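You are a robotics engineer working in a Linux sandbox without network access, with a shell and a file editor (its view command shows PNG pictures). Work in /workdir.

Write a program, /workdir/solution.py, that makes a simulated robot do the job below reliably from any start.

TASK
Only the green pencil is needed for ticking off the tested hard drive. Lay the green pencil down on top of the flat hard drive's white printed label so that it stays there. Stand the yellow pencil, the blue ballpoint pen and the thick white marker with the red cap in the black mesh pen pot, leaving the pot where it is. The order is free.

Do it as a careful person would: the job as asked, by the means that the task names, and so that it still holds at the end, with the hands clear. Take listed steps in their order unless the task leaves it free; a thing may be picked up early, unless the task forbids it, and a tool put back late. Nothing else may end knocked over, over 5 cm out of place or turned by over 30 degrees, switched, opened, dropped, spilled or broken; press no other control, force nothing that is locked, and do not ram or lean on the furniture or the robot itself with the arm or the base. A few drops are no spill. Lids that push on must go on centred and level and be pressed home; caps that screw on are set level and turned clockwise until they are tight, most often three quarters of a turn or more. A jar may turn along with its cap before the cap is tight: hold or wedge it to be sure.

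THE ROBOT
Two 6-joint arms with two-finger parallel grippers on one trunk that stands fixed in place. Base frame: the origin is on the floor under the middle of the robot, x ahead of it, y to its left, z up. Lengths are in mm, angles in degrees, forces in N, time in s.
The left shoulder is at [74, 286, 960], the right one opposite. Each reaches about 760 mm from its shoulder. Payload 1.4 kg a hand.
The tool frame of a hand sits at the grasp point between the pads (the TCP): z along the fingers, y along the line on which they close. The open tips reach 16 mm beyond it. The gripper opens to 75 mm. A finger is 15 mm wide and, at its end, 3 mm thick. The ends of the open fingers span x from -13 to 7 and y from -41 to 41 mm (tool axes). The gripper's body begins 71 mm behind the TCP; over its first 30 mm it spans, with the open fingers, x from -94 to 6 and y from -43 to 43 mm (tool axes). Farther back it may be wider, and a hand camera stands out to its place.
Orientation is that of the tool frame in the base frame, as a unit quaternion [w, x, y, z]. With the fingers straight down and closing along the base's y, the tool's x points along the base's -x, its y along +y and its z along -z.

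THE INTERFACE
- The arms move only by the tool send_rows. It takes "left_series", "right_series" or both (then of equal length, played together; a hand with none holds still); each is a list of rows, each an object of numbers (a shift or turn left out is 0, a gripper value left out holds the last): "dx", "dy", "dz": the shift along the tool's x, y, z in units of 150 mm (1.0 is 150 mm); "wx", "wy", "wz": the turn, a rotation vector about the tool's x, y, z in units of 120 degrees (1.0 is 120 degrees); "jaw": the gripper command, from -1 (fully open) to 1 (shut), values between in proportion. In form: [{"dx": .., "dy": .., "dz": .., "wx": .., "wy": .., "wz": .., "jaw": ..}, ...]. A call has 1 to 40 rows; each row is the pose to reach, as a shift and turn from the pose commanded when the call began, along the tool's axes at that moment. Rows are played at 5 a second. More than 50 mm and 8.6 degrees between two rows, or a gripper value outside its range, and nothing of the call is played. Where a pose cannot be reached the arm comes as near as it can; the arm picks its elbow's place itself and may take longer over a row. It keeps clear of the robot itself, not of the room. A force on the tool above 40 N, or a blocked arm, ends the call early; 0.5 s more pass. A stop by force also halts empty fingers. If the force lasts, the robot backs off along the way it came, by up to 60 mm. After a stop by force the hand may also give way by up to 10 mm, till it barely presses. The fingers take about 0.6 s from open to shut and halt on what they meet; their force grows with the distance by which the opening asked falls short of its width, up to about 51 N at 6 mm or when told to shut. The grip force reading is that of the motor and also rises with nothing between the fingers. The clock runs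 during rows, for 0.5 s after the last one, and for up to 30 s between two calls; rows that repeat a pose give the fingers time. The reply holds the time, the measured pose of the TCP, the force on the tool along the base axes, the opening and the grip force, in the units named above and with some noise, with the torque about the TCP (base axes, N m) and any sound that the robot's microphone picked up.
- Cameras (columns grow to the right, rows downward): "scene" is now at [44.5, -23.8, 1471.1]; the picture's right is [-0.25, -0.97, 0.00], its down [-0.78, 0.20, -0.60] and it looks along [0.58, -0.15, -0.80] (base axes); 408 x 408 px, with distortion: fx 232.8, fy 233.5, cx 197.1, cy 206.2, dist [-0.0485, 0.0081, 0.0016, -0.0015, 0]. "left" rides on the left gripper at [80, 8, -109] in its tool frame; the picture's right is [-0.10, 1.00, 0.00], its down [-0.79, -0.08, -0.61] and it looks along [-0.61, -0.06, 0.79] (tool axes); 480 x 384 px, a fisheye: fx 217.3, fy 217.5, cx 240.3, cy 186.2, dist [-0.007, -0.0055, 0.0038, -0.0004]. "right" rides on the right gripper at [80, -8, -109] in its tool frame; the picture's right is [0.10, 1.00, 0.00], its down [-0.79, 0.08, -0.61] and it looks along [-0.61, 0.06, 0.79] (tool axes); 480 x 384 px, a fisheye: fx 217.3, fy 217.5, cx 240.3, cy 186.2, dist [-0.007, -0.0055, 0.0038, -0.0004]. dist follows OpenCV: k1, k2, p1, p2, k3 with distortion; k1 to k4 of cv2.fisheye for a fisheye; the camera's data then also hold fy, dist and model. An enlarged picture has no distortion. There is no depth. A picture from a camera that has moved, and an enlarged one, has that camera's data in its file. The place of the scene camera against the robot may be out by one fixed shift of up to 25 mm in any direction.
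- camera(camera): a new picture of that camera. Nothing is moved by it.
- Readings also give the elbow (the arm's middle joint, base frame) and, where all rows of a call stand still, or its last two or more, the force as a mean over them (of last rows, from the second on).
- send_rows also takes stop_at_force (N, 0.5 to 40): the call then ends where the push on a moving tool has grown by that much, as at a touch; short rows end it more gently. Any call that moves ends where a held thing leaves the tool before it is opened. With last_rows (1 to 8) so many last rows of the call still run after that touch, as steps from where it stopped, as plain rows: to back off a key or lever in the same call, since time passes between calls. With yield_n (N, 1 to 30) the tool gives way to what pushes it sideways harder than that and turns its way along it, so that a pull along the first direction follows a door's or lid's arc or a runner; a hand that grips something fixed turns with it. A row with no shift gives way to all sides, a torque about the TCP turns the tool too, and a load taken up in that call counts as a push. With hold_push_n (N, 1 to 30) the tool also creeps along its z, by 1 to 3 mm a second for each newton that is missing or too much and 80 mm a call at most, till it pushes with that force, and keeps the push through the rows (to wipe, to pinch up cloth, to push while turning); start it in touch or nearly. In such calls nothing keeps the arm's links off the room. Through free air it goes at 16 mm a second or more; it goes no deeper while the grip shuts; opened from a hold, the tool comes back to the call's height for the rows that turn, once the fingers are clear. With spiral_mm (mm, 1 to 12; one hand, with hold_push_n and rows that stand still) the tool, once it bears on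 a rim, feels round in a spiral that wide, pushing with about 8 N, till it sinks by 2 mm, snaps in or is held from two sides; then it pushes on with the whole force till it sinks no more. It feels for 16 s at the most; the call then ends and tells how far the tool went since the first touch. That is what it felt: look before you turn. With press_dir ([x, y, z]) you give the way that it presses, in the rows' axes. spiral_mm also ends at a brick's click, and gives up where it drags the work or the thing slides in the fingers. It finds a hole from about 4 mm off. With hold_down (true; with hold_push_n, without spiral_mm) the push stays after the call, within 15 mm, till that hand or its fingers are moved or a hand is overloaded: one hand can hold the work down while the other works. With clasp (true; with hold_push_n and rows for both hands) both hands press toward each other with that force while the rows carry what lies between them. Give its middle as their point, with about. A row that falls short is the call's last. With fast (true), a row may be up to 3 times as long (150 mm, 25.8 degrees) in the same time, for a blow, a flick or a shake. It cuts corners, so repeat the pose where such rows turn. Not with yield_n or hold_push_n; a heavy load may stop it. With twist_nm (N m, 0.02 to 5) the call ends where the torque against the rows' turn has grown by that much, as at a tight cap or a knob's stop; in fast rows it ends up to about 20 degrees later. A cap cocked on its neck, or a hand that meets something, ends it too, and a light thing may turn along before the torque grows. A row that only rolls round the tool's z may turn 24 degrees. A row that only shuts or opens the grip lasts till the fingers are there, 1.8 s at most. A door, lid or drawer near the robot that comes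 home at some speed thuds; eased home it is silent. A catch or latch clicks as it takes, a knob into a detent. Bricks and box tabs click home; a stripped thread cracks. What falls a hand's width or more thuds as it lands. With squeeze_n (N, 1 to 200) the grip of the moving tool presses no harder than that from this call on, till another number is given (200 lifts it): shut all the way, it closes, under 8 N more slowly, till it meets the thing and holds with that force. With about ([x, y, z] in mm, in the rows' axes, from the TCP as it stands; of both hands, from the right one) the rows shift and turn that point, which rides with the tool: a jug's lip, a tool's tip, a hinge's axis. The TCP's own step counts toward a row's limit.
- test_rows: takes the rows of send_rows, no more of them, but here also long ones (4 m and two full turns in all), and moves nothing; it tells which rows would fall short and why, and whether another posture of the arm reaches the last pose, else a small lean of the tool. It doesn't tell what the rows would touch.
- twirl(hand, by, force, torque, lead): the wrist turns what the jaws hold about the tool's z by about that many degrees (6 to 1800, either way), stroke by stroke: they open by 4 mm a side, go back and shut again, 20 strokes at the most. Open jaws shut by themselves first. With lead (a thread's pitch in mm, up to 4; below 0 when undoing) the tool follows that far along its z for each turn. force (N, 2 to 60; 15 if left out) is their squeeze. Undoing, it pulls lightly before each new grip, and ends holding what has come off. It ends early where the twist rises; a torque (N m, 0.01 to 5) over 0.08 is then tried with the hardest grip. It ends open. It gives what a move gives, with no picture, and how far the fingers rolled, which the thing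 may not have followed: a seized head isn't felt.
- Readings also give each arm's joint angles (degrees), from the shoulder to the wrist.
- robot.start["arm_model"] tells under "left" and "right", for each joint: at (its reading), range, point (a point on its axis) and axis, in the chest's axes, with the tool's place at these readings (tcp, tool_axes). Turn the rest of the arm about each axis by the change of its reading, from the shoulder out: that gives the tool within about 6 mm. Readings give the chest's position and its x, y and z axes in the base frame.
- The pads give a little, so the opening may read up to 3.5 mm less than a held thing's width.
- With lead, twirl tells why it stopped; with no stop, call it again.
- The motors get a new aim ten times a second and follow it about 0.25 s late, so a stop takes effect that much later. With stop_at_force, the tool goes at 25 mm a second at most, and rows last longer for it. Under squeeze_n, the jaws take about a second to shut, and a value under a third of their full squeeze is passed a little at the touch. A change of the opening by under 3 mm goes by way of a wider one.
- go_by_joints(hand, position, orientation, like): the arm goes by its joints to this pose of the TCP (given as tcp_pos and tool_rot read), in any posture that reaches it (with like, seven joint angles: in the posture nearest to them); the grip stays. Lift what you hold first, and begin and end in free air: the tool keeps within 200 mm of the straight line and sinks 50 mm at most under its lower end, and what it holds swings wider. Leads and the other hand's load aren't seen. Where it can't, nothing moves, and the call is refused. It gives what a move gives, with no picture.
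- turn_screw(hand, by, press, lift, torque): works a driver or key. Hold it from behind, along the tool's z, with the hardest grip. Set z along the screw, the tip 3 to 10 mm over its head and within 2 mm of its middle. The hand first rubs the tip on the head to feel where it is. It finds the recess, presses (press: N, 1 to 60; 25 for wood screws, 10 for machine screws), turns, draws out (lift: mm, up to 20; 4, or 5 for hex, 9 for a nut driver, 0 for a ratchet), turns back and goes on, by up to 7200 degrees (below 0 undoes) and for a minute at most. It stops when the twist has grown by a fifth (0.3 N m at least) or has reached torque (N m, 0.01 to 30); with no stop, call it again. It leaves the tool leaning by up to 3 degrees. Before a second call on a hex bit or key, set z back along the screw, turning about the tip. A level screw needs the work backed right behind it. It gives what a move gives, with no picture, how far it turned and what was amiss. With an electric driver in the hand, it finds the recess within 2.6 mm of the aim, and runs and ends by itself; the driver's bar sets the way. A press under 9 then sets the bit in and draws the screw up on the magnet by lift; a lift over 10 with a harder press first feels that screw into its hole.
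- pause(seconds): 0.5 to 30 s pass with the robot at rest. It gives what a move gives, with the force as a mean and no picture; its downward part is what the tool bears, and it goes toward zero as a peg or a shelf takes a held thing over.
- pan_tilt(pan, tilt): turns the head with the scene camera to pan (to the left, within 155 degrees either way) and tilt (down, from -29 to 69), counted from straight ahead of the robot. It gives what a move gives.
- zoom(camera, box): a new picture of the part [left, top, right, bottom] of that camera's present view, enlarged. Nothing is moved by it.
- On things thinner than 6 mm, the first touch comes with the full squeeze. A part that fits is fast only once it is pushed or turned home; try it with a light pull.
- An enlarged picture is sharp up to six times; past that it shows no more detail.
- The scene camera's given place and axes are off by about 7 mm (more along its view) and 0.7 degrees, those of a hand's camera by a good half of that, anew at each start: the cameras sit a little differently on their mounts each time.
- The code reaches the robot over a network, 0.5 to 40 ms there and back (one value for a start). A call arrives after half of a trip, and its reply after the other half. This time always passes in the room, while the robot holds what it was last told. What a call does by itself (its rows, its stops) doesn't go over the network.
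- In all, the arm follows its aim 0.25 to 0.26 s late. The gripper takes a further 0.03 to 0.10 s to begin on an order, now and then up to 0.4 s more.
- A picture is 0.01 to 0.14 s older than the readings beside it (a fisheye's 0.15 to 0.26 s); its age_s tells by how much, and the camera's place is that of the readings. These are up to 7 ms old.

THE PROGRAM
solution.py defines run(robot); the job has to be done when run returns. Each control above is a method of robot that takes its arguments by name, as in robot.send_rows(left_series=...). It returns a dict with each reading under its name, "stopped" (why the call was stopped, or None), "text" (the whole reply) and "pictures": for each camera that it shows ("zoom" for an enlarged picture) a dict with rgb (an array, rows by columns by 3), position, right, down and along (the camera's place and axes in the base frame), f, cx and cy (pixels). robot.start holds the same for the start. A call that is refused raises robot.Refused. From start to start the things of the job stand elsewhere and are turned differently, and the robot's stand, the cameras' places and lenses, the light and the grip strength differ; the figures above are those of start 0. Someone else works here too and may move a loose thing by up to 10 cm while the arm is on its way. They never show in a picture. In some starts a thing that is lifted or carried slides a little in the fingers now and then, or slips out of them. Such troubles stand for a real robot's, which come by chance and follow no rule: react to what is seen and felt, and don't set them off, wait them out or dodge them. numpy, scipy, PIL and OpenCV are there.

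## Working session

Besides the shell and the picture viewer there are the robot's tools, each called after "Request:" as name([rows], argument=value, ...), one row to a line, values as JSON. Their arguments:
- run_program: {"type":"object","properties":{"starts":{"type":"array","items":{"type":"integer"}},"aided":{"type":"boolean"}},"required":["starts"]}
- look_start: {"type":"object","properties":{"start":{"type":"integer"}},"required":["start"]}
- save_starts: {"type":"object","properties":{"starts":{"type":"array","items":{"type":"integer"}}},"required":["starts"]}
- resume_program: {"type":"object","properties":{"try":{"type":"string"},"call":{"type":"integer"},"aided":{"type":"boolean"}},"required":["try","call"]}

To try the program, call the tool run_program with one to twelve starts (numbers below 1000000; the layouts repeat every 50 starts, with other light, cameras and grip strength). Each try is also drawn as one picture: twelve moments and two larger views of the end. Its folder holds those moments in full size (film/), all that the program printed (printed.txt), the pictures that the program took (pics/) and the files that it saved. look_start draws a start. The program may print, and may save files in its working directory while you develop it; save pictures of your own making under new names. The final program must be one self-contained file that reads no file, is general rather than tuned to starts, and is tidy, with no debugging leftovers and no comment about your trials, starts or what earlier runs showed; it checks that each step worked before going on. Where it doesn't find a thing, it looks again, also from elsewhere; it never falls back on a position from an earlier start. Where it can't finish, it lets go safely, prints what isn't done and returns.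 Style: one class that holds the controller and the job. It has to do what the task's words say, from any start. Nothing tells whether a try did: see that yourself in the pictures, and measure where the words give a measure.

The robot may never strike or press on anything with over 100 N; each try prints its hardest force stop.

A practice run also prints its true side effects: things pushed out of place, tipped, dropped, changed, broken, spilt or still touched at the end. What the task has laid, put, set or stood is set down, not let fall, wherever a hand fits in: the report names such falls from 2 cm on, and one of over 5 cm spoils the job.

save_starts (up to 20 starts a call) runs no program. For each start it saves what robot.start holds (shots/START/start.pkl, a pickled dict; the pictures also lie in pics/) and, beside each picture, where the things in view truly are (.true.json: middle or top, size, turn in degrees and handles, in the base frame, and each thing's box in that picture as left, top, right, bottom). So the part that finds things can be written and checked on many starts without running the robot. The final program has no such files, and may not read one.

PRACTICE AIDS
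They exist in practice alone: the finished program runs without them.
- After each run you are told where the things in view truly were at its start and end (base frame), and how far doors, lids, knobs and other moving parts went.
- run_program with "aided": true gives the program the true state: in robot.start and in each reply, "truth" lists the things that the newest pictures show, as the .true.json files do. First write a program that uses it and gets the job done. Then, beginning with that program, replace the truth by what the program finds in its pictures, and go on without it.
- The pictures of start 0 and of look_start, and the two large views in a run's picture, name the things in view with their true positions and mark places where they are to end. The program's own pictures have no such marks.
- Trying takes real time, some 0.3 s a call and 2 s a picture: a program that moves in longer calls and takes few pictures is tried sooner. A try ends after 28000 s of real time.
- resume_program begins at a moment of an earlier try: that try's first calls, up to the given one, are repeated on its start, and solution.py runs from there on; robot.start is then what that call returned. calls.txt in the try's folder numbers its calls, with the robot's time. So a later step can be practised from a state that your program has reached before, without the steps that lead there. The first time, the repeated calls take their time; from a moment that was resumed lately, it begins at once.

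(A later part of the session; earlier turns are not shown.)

```bash
cd /workdir && cat src/20_pictures.py src/30_things.py
```

```text
# ---------------------------------------------------------------- pictures
# A view is a picture's dict with "axes" (columns: right, down, along) and "position" in the map's frame.


def as_view(picture):
    axes = np.array([picture["right"], picture["down"], picture["along"]], float).T
    return dict(picture, axes=Rotation.from_matrix(axes).as_matrix(), position=np.array(picture["position"], float),
                cx=picture["cx"] - 0.5, cy=picture["cy"] - 0.5)


def project(view, points):
    """Pixels (column, row) of points."""
    local = (points - view["position"]) @ view["axes"]
    x, y, z = local[..., 0], local[..., 1], local[..., 2]
    k = view.get("dist")
    if view.get("model") == "fisheye":
        r = np.hypot(x, y) + 1e-9
        angle = np.arctan2(r, z)
        a2 = angle * angle
        scale = angle * (1 + a2 * (k[0] + a2 * (k[1] + a2 * (k[2] + a2 * k[3])))) / r
        u, v = x * scale, y * scale
    else:
        u, v = x / np.maximum(z, 1e-3), y / np.maximum(z, 1e-3)
        if k is not None:
            r2 = u * u + v * v
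            scale = 1 + r2 * (k[0] + r2 * (k[1] + r2 * k[4]))
            u, v = (u * scale + 2 * k[2] * u * v + k[3] * (r2 + 2 * u * u),
                    v * scale + k[2] * (r2 + 2 * v * v) + 2 * k[3] * u * v)
    return np.stack([view["cx"] + view["f"] * u, view["cy"] + view.get("fy", view["f"]) * v], -1)


def in_picture(view, points, border=2):
    size = np.array(view["rgb"].shape[1::-1])
    pixels = project(view, points)
    ahead = unit(points - view["position"]) @ view["axes"][:, 2] > np.cos(np.radians(FIELD_OF_VIEW))
    return ahead & (pixels >= border).all(-1) & (pixels <= size - 1 - border).all(-1)


def sample(image, pixels):
    """Bilinear values of an image at an array of pixels of any shape; 0 outside."""
    flat = pixels.reshape(-1, 2).astype(np.float32)
    grid = np.concatenate([flat, np.zeros((-len(flat) % 1024, 2), np.float32)]).reshape(-1, 1024, 2)
    values = cv2.remap(image, grid, None, cv2.INTER_LINEAR)
    return values.reshape((-1,) + image.shape[2:])[:len(flat)].reshape(pixels.shape[:-1] + image.shape[2:])


def on_plane(origin, rays, height):
    return origin + rays * ((height - origin[2]) / rays[..., 2:])


def blur(image, sigma):
    return cv2.GaussianBlur(image, (0, 0), sigma)


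def map_points(height, step=1):
    """The map's grid at a height: rows run along x and columns along y."""
    x, y = np.meshgrid(np.arange(0, MAP_SIZE[0], step), np.arange(0, MAP_SIZE[1], step), indexing="ij")
    return np.stack([x + MAP_CORNER[0], y + MAP_CORNER[1], np.full(x.shape, float(height))], -1)


def parallax(views, point):
    """The sine of the widest angle, seen from above, between the lines from a point to the cameras."""
    sides = np.reshape([level(bearing(view["position"] - point)) for view in views], (-1, 3))
    return np.abs(np.cross(sides[:, None], sides)).max(initial=0)


def zoom_box(view, points):
    """The square part of a view that shows the points."""
    pixels, size = project(view, points), np.array(view["rgb"].shape[1::-1])
    half = np.clip(np.ptp(pixels, axis=0).max() / 2 + 8, 34, 115)
    middle = np.clip((pixels.min(0) + pixels.max(0)) / 2, half, size - 1 - half)
    return np.concatenate([middle - half, middle + half])


def tile_boxes(view):
    """Parts of the scene camera's view that cover the map at about its grain when enlarged."""
    corners = project(view, map_points(BENCH_Z)[[10, -20]][:, [40, -40]]).reshape(-1, 2)
    size = view["rgb"].shape[0] * view["f"] / 1050
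    low, high = corners.min(0).clip(0), corners.max(0).clip(0, view["rgb"].shape[0] - 1)
    counts = np.ceil((high - low - size) / (0.94 * size)).astype(int) + 1
    return [[u, v, u + size, v + size] for u, v in product(*map(np.linspace, low, high - size, counts))]


def top_view(tiles):
    """Blends views from one place into one that looks straight down from there, at 1 mm a pixel on the bench."""
    points = map_points(BENCH_Z)
    total, weights = 0.0, 1e-6
    for tile in tiles:
        weight = cv2.distanceTransform(in_picture(tile, points).astype(np.uint8), cv2.DIST_L2, 3).clip(0, 200) ** 2
        total = total + weight[..., None] * sample(tile["rgb"].astype(np.float32), project(tile, points))
        weights = weights + weight[..., None]
    eye = tiles[0]["position"]
    return dict(rgb=(total / weights).astype(np.float32), position=eye, f=eye[2] - BENCH_Z,
                axes=np.array([[0.0, 1, 0], [1, 0, 0], [0, 0, -1]]),
                cx=eye[1] - MAP_CORNER[1], cy=eye[0] - MAP_CORNER[0])


def log_grey(view):
    return np.log(view["rgb"].astype(np.float32).mean(-1) + 8)


def grain(image, valid):
    """The fine pattern of a top view, at even contrast."""
    mask = valid.astype(np.float32)

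    def smooth(values, sigma):
        return blur(values * mask, sigma) / (blur(mask, sigma) + 1e-4)

    band = smooth(image, 1.5) - smooth(image, 6)
    return band / np.sqrt(smooth(band * band, 6) + 1e-4) * mask


def match_grain(view, hidden, bench, reach, half):
    """Pairs of (ray in the view's own axes, point on the bench) from patches that the view shares with the map."""
    points = map_points(BENCH_Z)
    pixels = project(view, points)
    distance = np.linalg.norm(points - view["position"], axis=-1)
    valid = in_picture(view, points) & (sample(hidden, pixels) == 0)
    valid &= distance < GRAZING * (view["position"][2] - BENCH_Z)
    pattern = grain(sample(log_grey(view), pixels), valid)
    whole = cv2.blur(valid.astype(np.float32), (2 * half, 2 * half)) > 0.85
    bench = np.pad(bench, reach)
    seen, found = [], []
    for i in range(half, MAP_SIZE[0] - half, half):
        for j in range(half, MAP_SIZE[1] - half, half):
            if not whole[i, j]:
                continue
            fit = cv2.matchTemplate(bench[i - half:i + half + 2 * reach + 1, j - half:j + half + 2 * reach + 1],
                                    pattern[i - half:i + half + 1, j - half:j + half + 1], cv2.TM_CCORR_NORMED)
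            a, b = np.unravel_index(np.argmax(fit), fit.shape)
            if 0 < a < 2 * reach and 0 < b < 2 * reach and fit[a, b] > 0.35:
                shift = [a - reach + peak_offset(fit[a - 1:a + 2, b]), b - reach + peak_offset(fit[a, b - 1:b + 2]), 0]
                seen.append(points[i, j])
                found.append(points[i, j] + shift)
    seen, found = np.reshape(seen, (-1, 3)), np.reshape(found, (-1, 3))
    if reach > 5 and len(seen) >= 6:
        _, agree = cv2.estimateAffine2D(seen[:, :2].astype(np.float32), found[:, :2].astype(np.float32),
                                        ransacReprojThreshold=6 if reach > 20 else 4)
        seen, found = seen[agree.ravel() > 0], found[agree.ravel() > 0]
    return (seen - view["position"]) @ view["axes"], found


def peak_offset(three):
    return 0.5 * (three[0] - three[2]) / (three[0] - 2 * three[1] + three[2] - 1e-9)


def moved(view, pivot, change):
    """The view after a turn (first three numbers) about a pivot and a shift (last three)."""
    spin = turn(change[:3])
    return dict(view, axes=spin @ view["axes"], position=pivot + spin @ (view["position"] - pivot) + change[3:])


def register(view, hidden, bench, pivot, doubt):
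    """Turn about the pivot and shift that fit a hand's view to the map; None if none does."""
    change = np.zeros(6)
    for reach, half in ((doubt, 22), (10, 16), (4, 16)):
        rays, points = match_grain(moved(view, pivot, change), hidden, bench, reach, half)
        if len(rays) < 6:
            return None

        def misfit(x):
            trial = moved(view, pivot, x)
            gap = on_plane(trial["position"], rays @ trial["axes"].T, BENCH_Z) - points
            return np.concatenate([gap[:, :2].ravel(), x[:3] / doubt * 10, x[3:] / doubt * 2])

        result = least_squares(misfit, change, loss="cauchy", f_scale=3 if reach > 10 else 0.8)
        change = result.x
    good = np.linalg.norm(result.fun[:-6].reshape(-1, 2), axis=1) < 1.2
    return change if good.sum() >= 20 and good.mean() > 0.25 else None


def finger_tip(view, guess):
    """Pixel of the dark fingertip near a guess, against a light background; None if it does not stand out."""
    left, top = np.maximum(np.round(guess).astype(int) - 55, 0)
    window = blur(view["rgb"].astype(np.float32).mean(-1), 0.7)[top:top + 120, left:left + 110]
    back, finger = np.median(window[:10]), np.percentile(window, 2)
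    _, labels = cv2.connectedComponents((window < (back + finger) / 2).astype(np.uint8))
    rows, columns = np.nonzero(labels == np.bincount(labels[-1], minlength=2)[1:].argmax() + 1)
    if back < 1.4 * finger + 6 or len(rows) < 150 or rows.min() < 10:
        return None
    end = rows < rows.min() + 5
    if np.ptp(columns[end]) > 20:
        return None
    return np.array([left + columns[end].mean(), top + rows[end].mean() - 2.8])


def own_hand_mask(view, tcp, axes, opening):
    """The pixels of a hand's view that its own fingers and body cover."""
    mask = np.zeros(view["rgb"].shape[:2], np.uint8)
    parts = [[[x, side * (opening / 2 + y), z + 2] for z, low, high, thick in FINGER[i:i + 2]
              for x in (low - 2, high + 2) for y in (-3, thick + 3)] for side in (-1, 1) for i in range(4)]
    parts.append([[x, y, z] for x in (-94, 10) for y in np.linspace(-75, 75, 7) for z in (-60, -100)])
    for part in parts:
        outline = project(view, tcp + np.array(part) @ axes.T).clip(-3000, 3000)
        cv2.fillConvexPoly(mask, cv2.convexHull(outline.astype(np.int32)), 1)
    return mask


# ---------------------------------------------------------------- finding things
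# A pen's pose is (centre, direction); the direction points to its tip or cap.


def edge_field(grey):
    """The run of the edges in an image, as (cos, sin) of twice their angle, fading where they are weak."""
    across, down = (cv2.Sobel(blur(grey, 0.7), cv2.CV_32F, *order) / 8 for order in ((1, 0), (0, 1)))
    return np.dstack([down ** 2 - across ** 2, -2 * across * down]) / (across ** 2 + down ** 2 + 4e-4)[..., None]


def doubled(v):
    v = unit(v)
    return np.stack([v[..., 0] ** 2 - v[..., 1] ** 2, 2 * v[..., 0] * v[..., 1]], -1)


def colours(view):
    """How much each pixel shows of each colour that the things have, from 0 to 1."""
    if "colours" not in view:
        rgb = blur(view["rgb"].astype(np.float32), 0.6)
        lit = rgb[rgb.max(-1) > 6]
        cast = np.median(lit / lit.mean(-1, keepdims=True), axis=0) ** 0.6
        dark = min(np.percentile(lit.mean(-1), 35), 70)
        r, g, b = np.moveaxis(rgb / cast, -1, 0)
        low, high = np.minimum(np.minimum(r, g), b), np.maximum(np.maximum(r, g), b)

        def share(excess, start, full, of=np.maximum(high, blur(high, 3))):
            return np.clip((excess / (of + 15) - start) / (full - start), 0, 1)

        maps = dict(red=share(r - np.maximum(g, b) - (g - b).clip(0), 0.08, 0.38),
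                    yellow=share(np.minimum(r, g) - b - (g - r).clip(0), 0.18, 0.45),
                    green=share(g - np.maximum(r, b), 0.06, 0.28, high), blue=share(b - np.maximum(r, g), 0.09, 0.28),
                    white=np.clip((low - 1.8 * dark) / (dark + 20), 0, 1) * (1 - share(high - low, 0.2, 0.32)),
                    light=np.clip((high - 1.4 * dark) / (1.5 * dark + 15), 0, 1), vivid=share(high - low, 0.2, 0.4),
                    dark=blur(log_grey(view), 1.2) * -4, outline=edge_field(log_grey(view)))
        view["colours"] = {name: image.astype(np.float32) for name, image in maps.items()}
    return view["colours"]


def part_scores(view, kind, centres, directions, spacing=2.0, parts=None):
    """For each pose of a pen and each of its parts, how well the part stands out there (1 at best)."""
    pen, maps = PENS[kind], colours(view)
    sideways = unit(np.cross(directions, centres - view["position"]))[..., None, :]
    scores = []
    for start, end, radius, colour, _ in parts or pen["parts"]:
        count = max(2, round((end - start) / spacing))
        beyond = np.arange(spacing / 2, 6, spacing)
        along = start + (np.arange(count) + 0.5) * (end - start) / count
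        stations = np.concatenate([along, start - beyond, end + beyond]) - pen["length"] / 2
        axis = centres[..., None, :] + stations[:, None] * directions[..., None, :]
        middle = project(view, axis)
        side = project(view, axis + sideways) - middle

        def strips(name, offsets):
            return np.stack([sample(maps[name], middle + offset * side) for offset in offsets])

        if colour == "outline":
            run = doubled(middle[..., count - 1:count, :] - middle[..., :1, :])
            scores.append((strips(colour, (-radius, radius)) * run).sum(-1).mean(0)[..., :count].mean(-1))
            continue
        inner = strips(colour, np.array([-0.65, 0, 0.65]) * radius)
        if colour == "dark":
            ridge = inner.mean(0) - strips(colour, (-radius - 2.5, radius + 2.5)).max(0)
            scores.append(ridge.clip(0, 1)[..., :count].mean(-1))
            continue
        if colour not in ("white", "light"):
            glare = strips("white", np.array([-0.65, 0, 0.65]) * radius)
            inner = np.maximum(inner, glare * np.maximum(inner.max(0), 0.25 * (colour == "green")))
        inner, outer = inner.mean(0), strips(colour, (-radius - 3, radius + 3)).mean(0)
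        spill = inner[..., count:].sum(-1) * spacing / (end - start) * (0.6 if colour != "light" else 0)
        scores.append((inner - outer)[..., :count].mean(-1) - spill)
    return np.stack(scores, -1)


def pen_score(views, kind, centres, directions, spacing=2.0):
    weights = [part[4] for part in PENS[kind]["parts"]]
    return sum(part_scores(view, kind, centres, directions, spacing) @ weights for view in views) / len(views)


def climb(score, start, steps, rounds=6):
    """Pattern search for the greatest score(rows of parameters), with shrinking steps."""
    best, steps = np.array(start, float), np.array(steps, float)
    pattern = np.stack(combinations(*[(0, -1, 1)] * len(best)), -1)
    for _ in range(rounds):
        for _ in range(6):
            values = score(best + pattern * steps)
            best = best + pattern[values.argmax()] * steps
            if values.argmax() == 0:
                break
        steps = steps * 0.6
    return best, values.max()


def settle_lying_pen(view, kind, centre, heading):
    """The best fit of a lying pen near a guess: a dict of centre, direction, score and the parts' scores."""
    def place(x):
        return centre + x[..., :1] * level(heading) + x[..., 1:2] * level(heading + 90), level(heading + x[..., 2])

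    x, score = climb(lambda x: pen_score([view], kind, *place(x)), np.zeros(3), [2, 1, 1.2])
    return dict(centre=place(x)[0], direction=place(x)[1], score=score, parts=part_scores(view, kind, *place(x)))


def find_lying_pen(view, kind, farthest):
    """The pen as it lies on the bench, up to a greatest x; or None."""
    pen = PENS[kind]
    start, end, _, colour, _ = pen["parts"][0]
    image = colours(view)[colour]
    seeds = map_points(BENCH_Z + pen["radius"], 2).reshape(-1, 3)
    seeds = seeds[(sample(image, project(view, seeds)) > 0.3) & (seeds[:, 0] < farthest)]
    if len(seeds) == 0:
        return None
    flanks = [sum(sample(image, project(view, seeds + side * (pen["radius"] + 4) * level(angle))) for side in (-1, 1))
              for angle in (0, 45, 90, 135)]
    ridge = sample(image, project(view, seeds)) - np.min(flanks, 0) / 2
    seeds = seeds[np.argsort(-ridge)[:3000:2]]
    angles = np.arange(0, 360, 4.0)
    centres = seeds[:, None] + level(angles) * (pen["length"] - start - end) / 2
    scores = pen_score([view], kind, centres, np.broadcast_to(level(angles), centres.shape), spacing=11.0)
    fits = []
    for _ in range(5):
        i, j = np.unravel_index(scores.argmax(), scores.shape)
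        scores[(np.linalg.norm(centres - centres[i, j], axis=-1) < 25) & (level(angles) @ level(angles[j]) > 0)] = -1
        fits.append(settle_lying_pen(view, kind, centres[i, j], angles[j]))
    fits = [fit for fit in fits if fit["score"] > 0.45 and fit["parts"][1:].max() > 0.15]
    return max(fits, key=lambda fit: fit["score"], default=None)


def pencil_scale(view, pencil):
    """How long the pencil's painted part looks, as a share of its true length."""
    ends = []
    for station, inward in zip(PENCIL_PAINT, (1, -1)):
        along = station - PENS["green"]["length"] / 2 + inward * np.arange(-5, 12, 0.1)
        across = np.cross(UP, pencil["direction"]) * np.linspace(-1.5, 1.5, 5)[:, None, None]
        strip = pencil["centre"] + 3.3 * UP + along[:, None] * pencil["direction"] + across
        profile = sample(view["rgb"], project(view, strip)).mean(0)
        gap = np.linalg.norm(profile - profile[-50:].mean(0), axis=-1)
        rise = (gap[:-20] - gap[20:]) / (gap[20:] + 40)
        near = slice(max(rise[:90].argmax() - 5, 0), rise[:90].argmax() + 25)
        slope = (-np.gradient(gap))[near].clip(0) ** 2
        ends.append(slope @ along[near] / (slope.sum() + 1e-9))
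    return (ends[1] - ends[0]) / (PENCIL_PAINT[1] - PENCIL_PAINT[0])


def map_scale(view):
    """How large the top view shows things, by the pencils."""
    pencils = [find_lying_pen(view, kind, find_front_edge(view)[0] + WORK_DEPTH) for kind in ("yellow", "green")]
    scales = np.clip([pencil_scale(view, pencil) for pencil in pencils if pencil is not None], 0.95, 1.05)
    return (scales.sum() + 0.3) / (len(scales) + 0.3)


def find_pot(views):
    """The pot's middle on the bench and how well its two rings show there (1 at best)."""
    total = 0.0
    offsets = np.stack(np.meshgrid(np.arange(-44, 45.0), np.arange(-44, 45.0)), -1)
    for radius, height in POT_RINGS:
        points = map_points(height)
        band = np.exp(-0.5 * ((np.linalg.norm(offsets, axis=-1) - radius) / 1.2) ** 2)
        kernel = -doubled(offsets) * (band / band.sum())[..., None]
        for view in views:
            field = edge_field(sample(log_grey(view), project(view, points))) * in_picture(view, points)[..., None]
            total = total + sum(cv2.filter2D(field[..., k], -1, kernel[..., k]) for k in (0, 1)) / (2 * len(views))
    points = map_points(BENCH_Z)
    i, j = np.unravel_index(total[1:-1, 1:-1].argmax(), np.subtract(total.shape, 2))
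    shift = [peak_offset(total[i:i + 3, j + 1]), peak_offset(total[i + 1, j:j + 3]), 0]
    return points[i + 1, j + 1] + np.clip(shift, -1, 1), total[i + 1, j + 1]


def aimed_at_pot(view, pot):
    """A list of the view, turned so that it shows the pot right in its place; empty if it shows it elsewhere."""
    seen, score = find_pot([view])
    heading = bearing(pot - view["position"])
    beyond, aside = level(heading + np.array([0, 90])) @ (seen - pot)
    if score < 0.33 or abs(aside) > 4 or not -5 < beyond < 8.5:
        return []
    return [moved(view, view["position"], np.array([0, 0, heading - bearing(seen - view["position"]), 0, 0, 0]))]


def label_score(view, centres, headings):
    """How well the drive's label fits at each pose: evenly light inside, and darker just outside each of its sides."""
    def brightness(places):
        points = (centres[..., None, None, :] + places[..., :1] * level(headings)[..., None, None, :]
                  + places[..., 1:] * level(headings + 90)[..., None, None, :])
        return sample(view["rgb"], project(view, points)).min(-1).astype(np.float32)

    def along_sides(depths):
        return brightness(np.concatenate([sides * LABEL_SIZE / 2 - depth * np.trunc(sides) for depth in depths], 1))

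    steps = np.linspace(-0.85, 0.85, 12)
    sides = np.array([[np.roll([sign, step], axis) for step in steps] for axis in (0, 1) for sign in (-1, 1)])
    face = brightness(np.stack(combinations(steps, steps), -1)[None] * LABEL_SIZE / 2)
    white = np.percentile(face, 75, axis=-1, keepdims=True) + 5

    def shade(values):
        return (np.abs(values / white - 1) / 0.3 - 0.15).clip(0, 1).mean(-1)

    contrast = shade(along_sides((-1.5, -4))) - shade(along_sides((1.5, 4)))
    return (contrast.mean(-1) + contrast.min(-1)) / 2 - shade(face)[..., 0]


def settle_label(view, centre, heading):
    """The best fit of the label near a guess: a dict of centre, heading of its long side and score."""
    x, score = climb(lambda x: label_score(view, x[..., :3] * [1, 1, 0] + DRIVE_TOP * UP, x[..., 2]),
                     [centre[0], centre[1], heading], [2, 2, 3])
    return dict(centre=np.array([x[0], x[1], DRIVE_TOP]), heading=x[2], score=score)


def find_label(view):
    """The label on the hard drive, or None."""
    points = map_points(DRIVE_TOP, 2)
    white = sample(colours(view)["white"], project(view, points))
    patches = blur(white, 10) - blur(white, 30)
    fits = []
    for i, j in np.argwhere((patches == ndimage.maximum_filter(patches, 15)) & (patches > 0.15)):
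        x, y, headings = combinations(np.arange(-15, 16, 3), np.arange(-15, 16, 3), np.arange(0, 180, 6))
        centres = points[i, j] + np.stack([x, y, 0 * x], -1)
        best = label_score(view, centres, headings).argmax()
        fits.append(settle_label(view, centres[best], headings[best]))
    return max([fit for fit in fits if fit["score"] > 0.4], key=lambda fit: fit["score"], default=None)


def on_label(label, point):
    """A point's place along and across the label, from its middle."""
    return level(label["heading"] + np.array([0, 90])) @ (point - label["centre"])


def drive_points(label, height):
    along, across = combinations(*[np.linspace(-size / 2, size / 2, 16) for size in DRIVE_SIZE])
    offsets = np.stack([along, across], 1) @ level(label["heading"] + np.array([0, 90]))
    return label["centre"] * [1, 1, 0] + offsets + height * UP


def shows_label(view, label):
    """Whether a view, in which the label may be partly hidden, shows it in the same place."""
    seen = settle_label(view, label["centre"], label["heading"])
    white = sample(colours(view)["white"], project(view, drive_points(label, DRIVE_TOP))).mean()
    return white > 0.2 and np.linalg.norm(seen["centre"] - label["centre"]) < 8


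def pen_axis(kind, pen, spacing=4.0):
    half = PENS[kind]["length"] / 2
    return pen["centre"] + np.linspace(-half, half, round(2 * half / spacing))[:, None] * pen["direction"]


def standing_pose(kind, pot, foot, top):
    """Centre and way up of a pen in the pot, from its offsets (x, y) on the floor and at the height of the rim."""
    foot = pot + np.insert(foot, 2, POT_FLOOR - BENCH_Z, -1)
    up = unit(pot + np.insert(top, 2, POT_RIM - BENCH_Z, -1) - foot)
    return foot + up * PENS[kind]["length"] / 2, up


def crowding(kind, centres, directions, taken):
    """How deep a pen would reach into the pens in taken."""
    others = cKDTree(np.concatenate([pen_axis(*item) for item in taken.items()] + [np.zeros((1, 3))]))
    line = centres[..., None, :] + np.linspace(-60, 60, 5)[:, None] * directions[..., None, :]
    return (PENS[kind]["radius"] + 5 - others.query(line)[0]).clip(0).mean(-1)


def find_standing_pen(views, kind, pot, taken):
    """The best fit of a pen that stands in the pot, apart from the pens in taken: centre, direction and score."""
    room = POT_INSIDE - PENS[kind]["radius"] + 1

    def score(x, sign, spacing):
        centres, ups = standing_pose(kind, pot, x[..., :2], x[..., 2:])
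        foot, top = np.linalg.norm(x[..., :2], axis=-1), np.linalg.norm(x[..., 2:], axis=-1)
        misplaced = crowding(kind, centres, ups, taken) + (foot - room - 2).clip(0) + (top - room).clip(0)
        return pen_score(views, kind, centres, sign * ups, spacing) - 0.05 * misplaced + 0.001 * top

    disc = np.stack(combinations(np.arange(-32, 33, 8), np.arange(-32, 33, 8)), -1)
    disc = disc[np.linalg.norm(disc, axis=1) <= room + 1]
    radius, angle = combinations(np.array([0.3, 0.6, 0.8, 0.98]) * room, np.arange(0, 360, 9))
    tops = radius[:, None] * level(angle)[:, :2]
    starts = np.hstack([np.repeat(disc, len(tops), 0), np.tile(tops, (len(disc), 1))])
    fits = []
    for sign in (-1, 1):
        start = starts[score(starts, sign, 10.0).argmax()]
        x, value = climb(lambda x: score(x, sign, 4.0), start, [4, 4, 2, 2], rounds=4)
        centre, up = standing_pose(kind, pot, x[:2], x[2:])
        fits.append(dict(centre=centre, direction=sign * up, score=value))
    return max(fits, key=lambda fit: fit["score"])


def find_leaning_pen(views, kind, pot, taken):
    """The same for a pen that hardly shows: it is sought only leaning on the rim, and rather far from the others."""
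    angle, foot, top = combinations(np.arange(0, 360, 2), (16, 20, 24), (31, 33))
    out = level(angle)[:, :2]
    centres, ups = standing_pose(kind, pot, foot[:, None] * out, top[:, None] * out)
    scores = pen_score(views, kind, centres, -ups)
    company = sum(np.exp(-np.linalg.norm(centres - pen["centre"], axis=1) / 30) for pen in taken.values())
    best = (scores - 0.5 * company).argmax()
    return dict(centre=centres[best], direction=-ups[best], score=scores[best])


def find_held_pen(views, kind, pen, grip, axes):
    """The best fit of a pen near where it is taken to be, if it may have shifted or swung about the grip; None unless
    it shows there from two sides. Its outline counts too, as its colours fade against a light background."""
    across = np.cross(pen["direction"], axes[:, 1])
    outline = [(12, PENS[kind]["length"] - 16, PENS[kind]["radius"], "outline", 1.0)]

    def place(x):
        spin = turn(x[..., 3:4] * axes[:, 1] + x[..., 4:5] * across)
        shift = x[..., :3] @ np.stack([pen["direction"], axes[:, 1], across])
        return grip + shift + apply(spin, pen["centre"] - grip), apply(spin, pen["direction"])

    def shown(x, spacing):
        return np.array([0.65 * pen_score([view], kind, *place(x), spacing)
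                         + 0.35 * part_scores(view, kind, *place(x), spacing, outline)[..., 0] for view in views])

    def score(x, spacing):
        return shown(x, spacing).mean(0) - ((x / [150, 130, 130, 300, 40]) ** 2).sum(-1)

    shifts = np.arange(-28, 29, 4)
    starts = np.stack(combinations([0], shifts, shifts, np.arange(-48, 49, 4), [-4, 0, 4]), -1)
    scores, fits = score(starts, 14.0), []
    for _ in range(3):
        start = starts[scores.argmax()]
        scores[np.abs(starts - start).max(1) < 9] = -1
        fits.append(climb(lambda x: score(x, 4.0), start, [6, 2, 2, 1.5, 1.5], rounds=5))
    x, value = max(fits, key=lambda fit: fit[1])
    if parallax([view for view, clear in zip(views, shown(x, 4.0) > 0.42) if clear], grip) < 0.4:
        return None
    return dict(centre=place(x)[0], direction=place(x)[1], score=value)


def find_front_edge(view):
    """The bench's front edge, as x at y = 0 and its slope: the farthest long straight line before the things."""
    rise = np.abs(np.gradient(blur(sample(log_grey(view), project(view, map_points(BENCH_Z))), 1.0), axis=0))
    x, slope = np.meshgrid(np.arange(300, 500.0), np.linspace(-0.06, 0.06, 41), indexing="ij")
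    y = np.arange(-420, 421, 10.0)
    rows = x[..., None] + slope[..., None] * y - MAP_CORNER[0]
    strength = np.percentile(sample(rise, np.stack([y - MAP_CORNER[1] + 0 * rows, rows], -1)), 25, axis=-1)
    i = np.nonzero(strength.max(1) > 0.6 * strength.max())[0].max()
    return x[i, 0], slope[0, strength[i].argmax()]


def find_clutter(view, known, edge):
    """Points on the outside of whatever may stand where the top view shows neither bare bench nor a known thing."""
    def disc(size):
        return cv2.getStructuringElement(cv2.MORPH_ELLIPSE, (size, size))

    grey = blur(log_grey(view), 1.2)
    sharp = np.hypot(*np.gradient(grey))
    points = map_points(BENCH_Z)
    bench = points[..., 0] > edge[0] + edge[1] * points[..., 1] + 6
    shown = cv2.erode((view["rgb"].max(-1) > 0).astype(np.uint8), disc(9)) > 0
    busy = (sharp > 5.5 * np.median(sharp[bench & shown])) | (colours(view)["vivid"] > 0.5) | ~shown
    spared = np.zeros(grey.shape, np.uint8)
    for outline in known:
        cv2.fillConvexPoly(spared, cv2.convexHull(project(view, outline).astype(np.int32)), 1)
    mask = (busy & bench & (cv2.dilate(spared, disc(19)) == 0)).astype(np.uint8)
    _, labels, stats, _ = cv2.connectedComponentsWithStats(mask)
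    mask &= (stats[:, cv2.CC_STAT_AREA] > 220)[labels]
    mask = ndimage.binary_fill_holes(cv2.morphologyEx(mask, cv2.MORPH_CLOSE, disc(15)))
    mask = cv2.morphologyEx(mask.astype(np.uint8), cv2.MORPH_OPEN, disc(11))
    grid = np.stack([map_points(BENCH_Z + height, 8) for height in range(0, 140, 8)], 2)
    pixels = project(view, grid).clip(0, np.subtract(mask.shape[::-1], 1))
    solid = np.logical_and.accumulate(sample(mask, pixels) > 0, axis=2)
    return grid[solid & ~ndimage.binary_erosion(solid, border_value=1)]
```

```bash
cd /workdir && cat src/40_grips.py && sed -n 1,330p src/50_job.py
```

```text
# ---------------------------------------------------------------- the hand and its grips
# A grip is a dict of hand, kind, cost, and the pen's centre and direction in tool axes.


def hand_balls(opening, grip=None):
    """The hand, with the pen in it, as rows of (x, y, z, radius) in tool axes."""
    balls = [[x, y, -86, 18] for x in (-78, -44, -10) for y in (-28, 0, 28)]
    balls += [[-44, 0, -118, 32], [-44, 0, -145, 32], [15, 0, -125, 14], [48, 0, -120, 14], [*CAMERA_AT, 22]]
    for z in (13, 6, -2, -12, -24, -38, -54):
        low, high, thick = (np.interp(-z, -FINGER[:, 0], FINGER[:, k]) for k in (1, 2, 3))
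        balls += [[x, side * (opening + thick) / 2, z, thick / 2]
                  for x in np.linspace(low + thick / 2, high - thick / 2, 3) for side in (-1, 1)]
    if grip is not None:
        balls += [[*point, PENS[grip["kind"]]["radius"]] for point in pen_axis(grip["kind"], grip, 9)]
    return np.array(balls)


def grips(kind, stations):
    """Grips of a lying pen with the fingertips on the ground; stations are (place, end that faces the camera)."""
    pen = PENS[kind]
    for hand, (station, end), pitch in product(OTHER, stations, (-45, -38, -30, -20, -10, 0, 10, 20, 29, 37)):
        sin, cos = np.sin(np.radians(pitch)), np.cos(np.radians(pitch))
        x = -2 - 5 * np.clip(pitch / 15, -1, 1)
        corner = FINGER[0, 1] if pitch > 0 else FINGER[0, 2]
        point = np.array([x, 0, FINGER[0, 0] - (pen["radius"] - (x - corner) * sin) / cos])
        direction = end * np.array([cos, 0, sin])
        yield dict(hand=hand, kind=kind, point=point, end=end, cost=(pitch / 25) ** 2, direction=direction,
                   centre=point + (pen["length"] / 2 - station) * direction)


def holding_poses(grip, centres, directions, fingers):
    """Tool poses that bring the gripped pen to the given poses, with the fingers pointing the given way."""
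    def frame(first, second):
        second = unit(second - (second * first).sum(-1, keepdims=True) * first)
        return np.stack([first, second, np.cross(first, second)], -1)

    axes = frame(directions, fingers) @ frame(grip["direction"], UP).T
    return centres - apply(axes, grip["centre"]), axes


def shortfall(room, wanted, least):
    """A cost that is 0 with the wanted room, 1 with the least, and endless below that."""
    return np.where(room < least, np.inf, ((wanted - room).clip(0) / (wanted - least)) ** 2)


def pot_slots(kinds, others, front, breadth):
    """The best ways for the first of these pens to stand in the pot such that the rest find room too: offsets on the
    floor and at the rim, and costs. Others are (offsets at the SLOT_LEVELS, radius). The marker stands by itself and
    needs the most room for the fingers, so it is best at the front. The thin pens lean over till they meet the rim,
    along which the round one would roll unless its foot is near the middle."""
    radius, upright = PENS[kinds[0]]["radius"], kinds[0] == "marker"
    room = POT_INSIDE - radius
    if upright:
        angle, foot = combinations(np.arange(0, 360, 8), (0, 8, 14, 19))
        top = rest = foot + 2
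        cost = 4 * (0.6 - level(angle)[:, :2] @ front).clip(0) ** 3
    else:
        angle, foot, top = combinations(np.arange(0, 360, 6), (3, 6, 9, 12, 15, 18), room - np.array([6, 9, 12]))
        rest = np.full(len(top), room)
        cost = ((room - top) / 12) ** 2 + 2 * shortfall(top - foot, 16, 7.5)
        cost += (12 if kinds[0] == "blue" else 1) * (foot / (room - foot)) ** 2
    foot, top, rest = (offset[:, None] * level(angle)[:, :2] for offset in (foot, top, rest))
    way_in, let_go, resting = (foot[:, None] + SLOT_LEVELS * (end - foot)[:, None] for end in (foot, top, rest))
    for line, other_radius in others:
        for own, weight in ((way_in, 5), (let_go, 5), (resting, 4)):
            gap = np.linalg.norm(own - line, axis=-1).min(-1) - radius - other_radius
            cost = cost + weight * ((11 - gap).clip(0) / 11) ** 2 + 10 * (-gap).clip(0)
    best = np.argsort(cost)[:breadth]
    if kinds[1:]:
        cost[best] += [pot_slots(kinds[1:], [*others, (resting[i], radius)], front, 3)[2].min() for i in best]
    return foot[best], top[best], cost[best]


def distance_to(obstacles, points):
    """Distance from points to the nearest obstacle, given as (tree of points, radius), up to about 100 mm."""
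    return np.min([tree.query(points, distance_upper_bound=radius + 100)[0] - radius for tree, radius in obstacles],
                  axis=0).clip(max=100)


def screened(eyes, points, centres, radii):
    """For each eye, the share of the points that balls hide from it."""
    rays, offsets = points - eyes[..., None, :], centres - eyes[..., None, :]
    along = (unit(rays) @ np.swapaxes(offsets, -1, -2)).clip(0)
    in_line = (offsets ** 2).sum(-1)[..., None, :] - along ** 2 < radii ** 2
    return (in_line & (along < np.linalg.norm(rays, axis=-1, keepdims=True))).any(-1).mean(-1)


def between(start, goal, share):
    """The pose a share of the straight way from one pose to another."""
    return start[0] + share * (goal[0] - start[0]), turn(share * rotvec(goal[1] @ start[1].T)) @ start[1]


class PenTidier:
    """The controller and the job. Poses are (TCP, tool axes) in the map's frame, unless said to be as read."""

    def __init__(self, robot):
        self.robot, self.now = robot, robot.start
        self.aim = {hand: self.reading(hand) for hand in OTHER}
        self.error = {hand: (np.zeros(3), np.eye(3)) for hand in OTHER}
        self.mount = {hand: np.zeros(3) for hand in OTHER}
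        self.held = dict.fromkeys(OTHER)
        self.placed = set()
        self.scene, self.scene_lift, self.map, self.bench, self.edge = None, 0.0, None, None, None
        self.pot, self.pot_seen, self.pot_checked = None, False, False
        self.label, self.lying, self.standing, self.clutter = None, {}, {}, np.zeros((0, 3))
        self.tries, self.grips_tried = Counter(), Counter()
        self.random = np.random.default_rng(0)

    # ------------------------------------------------------------ where the arms are

    def reading(self, hand):
        w, x, y, z = self.now[hand + "_tool_rot"]
        return np.array(self.now[hand + "_tcp_pos"], float), Rotation.from_quat([x, y, z, w]).as_matrix()

    def pose(self, hand):
        (tcp, axes), (shift, spin) = self.reading(hand), self.error[hand]
        return tcp + shift, spin @ axes

    def as_read(self, hand, tcp, axes):
        shift, spin = self.error[hand]
        return tcp - shift, spin.T @ axes

    def opening(self, hand):
        return self.now[hand + "_gripper_width"]

    def reach_cost(self, hand, tcp, axes):
        return 4 * shortfall(inverse(hand, *self.as_read(hand, tcp, axes))[1], 12, 2.5)

    def body(self, hand, tcp, axes, balls):
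        """Centres and radii of the balls of a hand and its arm."""
        q, _ = inverse(hand, *self.as_read(hand, tcp, axes))
        elbow, knuckle, wrist, yaw_axis = forward(hand, q)[2]
        arm = [wrist, wrist - 45 * yaw_axis] + [knuckle + k * (elbow - knuckle) for k in np.linspace(0, 1, 5)]
        centres = [tcp[..., None, :] + apply(axes[..., None, :, :], balls[:, :3]),
                   np.stack(arm, -2) + self.error[hand][0]]
        return np.concatenate(centres, -2), np.concatenate([balls[:, 3], ARM_BALLS])

    def present_body(self, hand):
        return self.body(hand, *self.pose(hand), hand_balls(self.opening(hand)))

    def obstacles(self, hand, but=(), other_poses=()):
        """What a hand has to keep clear of, but for the things named; the other arm counts where it is and will be."""
        other = OTHER[hand]
        groups = [(self.clutter, 6.0)]
        for pose in [self.pose(other), *other_poses]:
            centres, radii = self.body(other, *pose, hand_balls(self.opening(other), self.held[other]))
            groups += [(centres[radii < 30], 35.0), (centres[radii >= 30], 60.0)]
        groups += [(pen_axis(kind, pen, 3)[2:-2], PENS[kind]["radius"] + BERTH.get(kind, 0))
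                   for kind, pen in {**self.lying, **self.standing}.items() if kind not in but]
        if self.pot is not None:
            angle, height = combinations(np.arange(0, 360, 6), np.arange(0, POT_RIM - BENCH_Z - 1, 6))
            groups.append((self.pot + 39 * level(angle) + height[:, None] * UP, 3.0))
        if self.label is not None and "drive" not in but:
            groups.append((drive_points(self.label, DRIVE_TOP - 3), 3.0))
        radii = sorted({radius for points, radius in groups if len(points)})
        return [(cKDTree(np.concatenate([points for points, r in groups if r == radius])), radius) for radius in radii]

    def clearance(self, hand, tcp, axes, balls, obstacles, landing=False):
        """The least gap between the arm and the obstacles or the bench. In a landing, the fingers may meet the bench,
        and the thicker parts need more room, as the hand sways."""
        centres, radii = self.body(hand, tcp, axes, balls)
        to_things = distance_to(obstacles, centres) - 8 * (landing & (radii > 6))
        to_bench = centres[..., 2] - BENCH_Z + 50 * (landing & (radii < 12))
        return (np.minimum(to_things, to_bench) - radii).min(-1)

    # ------------------------------------------------------------ moving

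    def send(self, hand, poses, opening=None, **options):
        """Plays poses as the motors read them."""
        jaw = {} if opening is None else {"jaw": float(1 - 2 * opening / FULL_OPENING)}
        for first in range(0, len(poses), 40):
            tcp, axes = self.aim[hand]
            steps = [np.concatenate([axes.T @ (p - tcp) / 150, rotvec(axes.T @ a) / 120]).tolist()
                     for p, a in poses[first:first + 40]]
            rows = [dict(zip(("dx", "dy", "dz", "wx", "wy", "wz"), step), **jaw) for step in steps]
            self.now = self.robot.send_rows(**{hand + "_series": rows}, **options)
            if self.now["stopped"]:
                self.aim[hand] = self.reading(hand)
                raise RuntimeError(self.now["stopped"])
            self.aim[hand] = poses[first:first + 40][-1]

    def set_opening(self, hand, opening):
        self.send(hand, [self.aim[hand]] * 3, opening, squeeze_n=SQUEEZE)

    def slide(self, hand, goal, step=12.0):
        """Goes straight to a pose, keeping the lead that the command has over the lagging arm."""
        aim, here, goal = self.aim[hand], self.reading(hand), self.as_read(hand, *goal)
        end = aim[0] + goal[0] - here[0], goal[1] @ here[1].T @ aim[1]
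        count = int(max(np.linalg.norm(end[0] - aim[0]) / step, np.linalg.norm(rotvec(end[1] @ aim[1].T)) / 3)) + 1
        self.send(hand, [between(aim, end, min(k / count, 1)) for k in range(1, count + 2)])

    def shift(self, hand, by, step=12.0):
        tcp, axes = self.pose(hand)
        self.slide(hand, (tcp + by, axes), step)

    def route(self, hand, goal):
        """Joint angles along a clear way to a pose: straight in the joints, or by one or two places between."""
        start, end = inverse(hand, *self.aim[hand])[0], inverse(hand, *self.as_read(hand, *goal))[0]
        balls, obstacles = hand_balls(self.opening(hand), self.held[hand]), self.obstacles(hand)
        shift, spin = self.error[hand]
        for count, spread in ((1, 0), (60, 10), (200, 25)):
            corners = start + np.array([0, 0.3, 0.7, 1])[:, None] * (end - start) + np.zeros((count, 4, 6))
            detour = self.random.normal(0, spread, (count, 1, 6)) + self.random.normal(0, spread / 2, (count, 2, 6))
            corners[:, 1:3] = (corners[:, 1:3] + detour - [0, spread / 2, 0, 0, 0, 0]).clip(*(JOINT_RANGE + [2, -2]).T)
            share = np.linspace(0, 1, 11)[:, None]
            q = (corners[:, :-1, None] * (1 - share) + corners[:, 1:, None] * share).reshape(count, -1, 6)
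            tcp, axes, _ = forward(hand, q)
            gaps = self.clearance(hand, tcp + shift, spin @ axes, balls, obstacles)
            from_ends = np.linalg.norm(tcp[:, :, None] - tcp[:1, None, [0, -1]], axis=-1)
            wanted = (gaps[:1, None, [0, -1]] - 3 + from_ends / 4).min(-1).clip(max=35)
            lack = (wanted - gaps).clip(0).max(-1) + (NEAREST_X - tcp[..., 0]).clip(0).max(-1) * (self.map is not None)
            cost = 10 * lack + np.linalg.norm(np.diff(corners, axis=1), axis=-1).sum(-1)
            if self.held[hand] is not None:
                cost += 2 * (self.edge[0] + 30 - tcp[..., 0]).clip(0).mean(-1)
            if lack[cost.argmin()] < (12 if spread == 25 else 3):
                return corners[cost.argmin()]
        return None

    def travel(self, hand, goals, opening=None):
        """Goes to the first of the poses to which there is a clear way."""
        corners = next((way for goal in goals if (way := self.route(hand, goal)) is not None), None)
        if corners is None:
            raise RuntimeError(f"no clear way for the {hand} arm")
        way = np.concatenate([np.linspace(a, b, 120) for a, b in zip(corners, corners[1:])])
        tcp, axes, _ = forward(hand, ndimage.uniform_filter1d(np.pad(way, ((20, 20), (0, 0)), "edge"), 31, axis=0))
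        turns = np.linalg.norm(rotvec(axes[1:] @ axes[:-1].transpose(0, 2, 1)), axis=1)
        pace = 1.0 if self.held[hand] is None else 0.75
        rows = np.cumsum(np.maximum(np.linalg.norm(np.diff(tcp, axis=0), axis=1) / 38, turns / 6.8) / pace)
        share = np.linspace(0, 1, int(rows[-1] * 1.15) + 3)[1:]
        picks = np.searchsorted(rows, rows[-1] * (0.75 * share + 0.25 * share ** 2 * (3 - 2 * share)))
        picks = [*np.minimum(picks + 1, len(tcp) - 1), -1]
        self.send(hand, [(tcp[i], axes[i]) for i in picks], opening)

    def park(self, hand):
        """Raises a hand out of the scene camera's view of the bench, with its fingertips before the wall."""
        side = np.sign(ARM_BASE[hand][1])
        (shift, spin), tcp = self.error[hand], np.array([470, 450 * side, 1170])
        if np.linalg.norm(self.reading(hand)[0] - tcp) > 30:
            opening = FULL_OPENING if self.held[hand] is None else None
            self.travel(hand, [(tcp + shift, spin @ tool_axes(np.array(15 * side), np.array(100)))], opening)

    def come_down(self, hand, goal, heights):
        """Goes to the given heights over a pose in turn."""
        for height in heights:
            self.slide(hand, (goal[0] + height * UP, goal[1]))
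            if self.reading(hand)[0][2] - self.aim[hand][0][2] > 17:
                raise RuntimeError(f"something is in the way of the {hand} hand")

    def touch_down(self, hand, goal, heights):
        """Comes down, at last in small steps, till the hand stalls for longer than friction makes it; then eases off.
        A stall high over the goal has to last longer."""
        self.come_down(hand, goal, heights)
        height, missed = self.pose(hand)[0][2] - goal[0][2], 0.0
        while missed < 4 + np.clip(height - 5, 0, 5):
            if height < -20:
                raise RuntimeError(f"the {hand} hand met nothing to set down on")
            self.shift(hand, -2.5 * UP)
            before, height = height, self.pose(hand)[0][2] - goal[0][2]
            missed = missed + 2.5 - (before - height) if before - height < 0.9 else 0.0
        self.shift(hand, (missed - 1) * UP)

    # ------------------------------------------------------------ looking

    def scene_view(self, box):
        view = as_view(self.robot.zoom(camera="scene", box=[float(v) for v in box])["pictures"]["zoom"])
        return dict(view, position=view["position"] + self.scene_lift * UP)

    def hand_view(self, hand, box=None):
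        if box is None:
            view = as_view(self.robot.camera(camera=hand)["pictures"][hand])
        else:
            view = as_view(self.robot.zoom(camera=hand, box=[float(v) for v in box])["pictures"]["zoom"])
        return dict(view, position=view["position"] + view["axes"] @ self.mount[hand])

    def on_map(self, hand, view):
        shift, spin = self.error[hand]
        return moved(view, self.reading(hand)[0], np.concatenate([rotvec(spin), shift]))

    def measure_mount(self, hand):
        """Finds where the hand's camera truly sits from where it shows the fingertips."""
        view, (tcp, axes) = self.hand_view(hand, [155, 85, 325, 255]), self.reading(hand)
        tips = tcp + (TIP_CORNER + [0, self.opening(hand) / 2, 0]) * [[1, -1, 1], [1, 1, 1]] @ axes.T
        pixels = [finger_tip(view, guess) for guess in project(view, tips)]
        if all(pixel is not None for pixel in pixels):
            self.mount[hand] = least_squares(
                lambda x: (project(dict(view, position=view["position"] + view["axes"] @ x), tips) - pixels).ravel(),
                np.zeros(3), bounds=(-16, 16)).x

    def look(self, hand):
        """A picture of the hand's camera, fitted to the map by the bench's grain, which tells where the hand is.
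        None if it does not fit."""
        raw = self.hand_view(hand)
        hidden = own_hand_mask(raw, *self.reading(hand), self.opening(hand))
        for doubt in (16, 90) if hand in self.placed else (90,):
            change = register(self.on_map(hand, raw), hidden, self.bench, self.pose(hand)[0], doubt)
            if change is not None:
                shift, spin = self.error[hand]
                self.error[hand] = shift + change[3:], turn(change[:3]) @ spin
                self.placed.add(hand)
                return self.on_map(hand, raw)
        return None

    def look_from_higher(self, hand):
        """A second look; where that does not fit the map either, the hand is taken to be off as it was before."""
        tcp, axes = self.pose(hand)
        self.shift(hand, 65 * UP)
        view = self.look(hand) or self.on_map(hand, self.hand_view(hand))
        self.come_down(hand, (tcp, axes), [30, 0])
        return view

    def survey(self):
        """Maps the bench with the arms out of view and finds the things on it."""
        for hand in sorted(OTHER, key=lambda hand: -self.pose(hand)[0][2]):
            self.park(hand)
        self.now = self.robot.pan_tilt(pan=0, tilt=52)
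        scene = as_view(self.robot.camera(camera="scene")["pictures"]["scene"])
        self.scene = dict(scene, position=scene["position"] + self.scene_lift * UP)
        tiles = [self.scene_view(box) for box in tile_boxes(self.scene)]
        if self.map is None:
            for hand in OTHER:
                self.measure_mount(hand)
            self.scene_lift = (scene["position"][2] - BENCH_Z) * (1 / map_scale(top_view(tiles)) - 1)
            for view in [self.scene, *tiles]:
                view["position"] = view["position"] + self.scene_lift * UP
        self.map = top_view(tiles)
        self.bench = grain(log_grey(self.map), self.map["rgb"].max(-1) > 0)
        self.edge = find_front_edge(self.map)
        self.pot_seen = self.note_pot([self.map])
        self.label, self.lying = None, {}
        self.note_things(self.map)

    def missing(self):
        """The names of the things that are still needed but not found."""
        at_hand = [*self.lying, *self.standing, *(grip["kind"] for grip in self.held.values() if grip)]
        return ([kind for kind in JOB if kind not in at_hand] + ["pot"] * (not self.pot_seen)
                + ["label"] * (self.label is None))

    def note_things(self, view):
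        """Seeks the label and the lying pens in a view, as far as they are not found yet."""
        self.label = self.label or find_label(view)
        for kind in JOB:
            if kind in self.missing():
                self.note_lying_pen(view, kind)
        self.clutter = find_clutter(self.map, self.outlines(), self.edge)

    def outlines(self):
        """For each known thing, points that span it."""
        outlines = [np.concatenate([pen_axis(kind, pen, 40) + PENS[kind]["radius"] * level(angle)
                                    for angle in range(0, 360, 45)])
                    for kind, pen in {**self.lying, **self.standing}.items()]
        if self.pot is not None:
            outlines.append(self.pot_space(146))
        if self.label is not None:
            outlines.append(np.concatenate([drive_points(self.label, z) for z in (BENCH_Z, DRIVE_TOP)]))
        return outlines

    def pot_space(self, height):
        angle, z = combinations(np.arange(0, 360, 20), (0, height))
        return self.pot + POT_OUTSIDE * level(angle) + z[:, None] * UP

    def note_pot(self, views):
        """Whether the views show the pot. If it has been moved, the pens in it go along and have to be checked."""
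        pot, score = find_pot(views)
        if score > 0.33 and (self.pot is None or np.linalg.norm(pot - self.pot) > 3):
            for pen in self.standing.values():
                pen["centre"] = pen["centre"] + pot - self.pot
            self.pot, self.pot_checked = pot, False
        return score > 0.33

    def from_pot(self, kind, pen):
        return np.inf if self.pot is None else np.linalg.norm((pen_axis(kind, pen) - self.pot)[:, :2], axis=1).min()

    def note_lying_pen(self, view, kind):
        """Seeks a lying pen. One that stands in the pot looks much like one that lies right behind it."""
        pen = find_lying_pen(view, kind, self.edge[0] + WORK_DEPTH)
        if pen is None or self.from_pot(kind, pen) < POT_INSIDE:
            return
        if self.label is not None:
            eye = view["position"]
            raised = on_plane(eye, pen["centre"] - eye, DRIVE_TOP + PENS[kind]["radius"])
            if (np.abs(on_label(self.label, raised)) < DRIVE_SIZE / 2).all():
                pen = settle_lying_pen(view, kind, raised, bearing(pen["direction"]))
        self.lying[kind] = pen

    def viewpoints(self, hand, points, eyes, other_poses):
        """Poses from which a hand sees the points, past the other arm and from another side than the eyes; the best
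        comes first."""
        middle = points.mean(0) * [1, 1, 0]
        azimuth, glance, distance, height, tilt = combinations(
            np.arange(-150, 151, 10), (-24, 0, 24), np.arange(180, 521, 30), np.arange(990, 1151, 40),
            np.arange(10, 61, 10))
        eye = middle - distance[:, None] * level(azimuth) + height[:, None] * UP
        axes = tool_axes(azimuth + glance, tilt)
        tcp = eye - axes @ CAMERA_AT
        cost = self.reach_cost(hand, tcp, axes) + shortfall(tcp[:, 0], NEAREST_X + 40, NEAREST_X + 15)
        cost += np.hypot(distance, height - points[:, 2].mean()) / 70 + (glance / 30) ** 2
        cost += self.random.uniform(0, 0.6, len(cost))
        for other in eyes:
            cost += 8 * (level(azimuth) @ level(bearing(middle - other))) ** 6
        tcp, axes, eye, cost = (values[np.isfinite(cost)] for values in (tcp, axes, eye, cost))
        rays = (points - eye[:, None]) @ axes
        rise = np.degrees(np.arctan2(-rays[..., 0], rays[..., 2]))
        cost += 3 * shortfall(rise.min(-1), 12, -6) + 3 * shortfall(-rise.max(-1), -46, -60)
        tcp, axes, eye, rays, cost = (values[np.argsort(cost)[:2000]] for values in (tcp, axes, eye, rays, cost))
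        balls = hand_balls(FULL_OPENING)
        cost += 5 * shortfall(self.clearance(hand, tcp, axes, balls, self.obstacles(hand, (), other_poses)), 60, 25)
        cost += 20 * screened(eye, points, *self.present_body(OTHER[hand]))
        fingers = balls[balls[:, 3] < 14]
        cost += 20 * screened(CAMERA_AT, CAMERA_AT + rays, fingers[:, :3], fingers[:, 3] + 4)
        return [(tcp[i], axes[i]) for i in np.argsort(cost)[:40:5] if np.isfinite(cost[i])]

    def watch(self, hand, points, eyes, other_poses=()):
        """A look of a hand at the points, or None."""
        poses = self.viewpoints(hand, points, eyes, other_poses)
        if not poses:
            return None
        self.travel(hand, poses, FULL_OPENING)
        return self.look(hand)

    def pot_views(self, points, other_poses=()):
```

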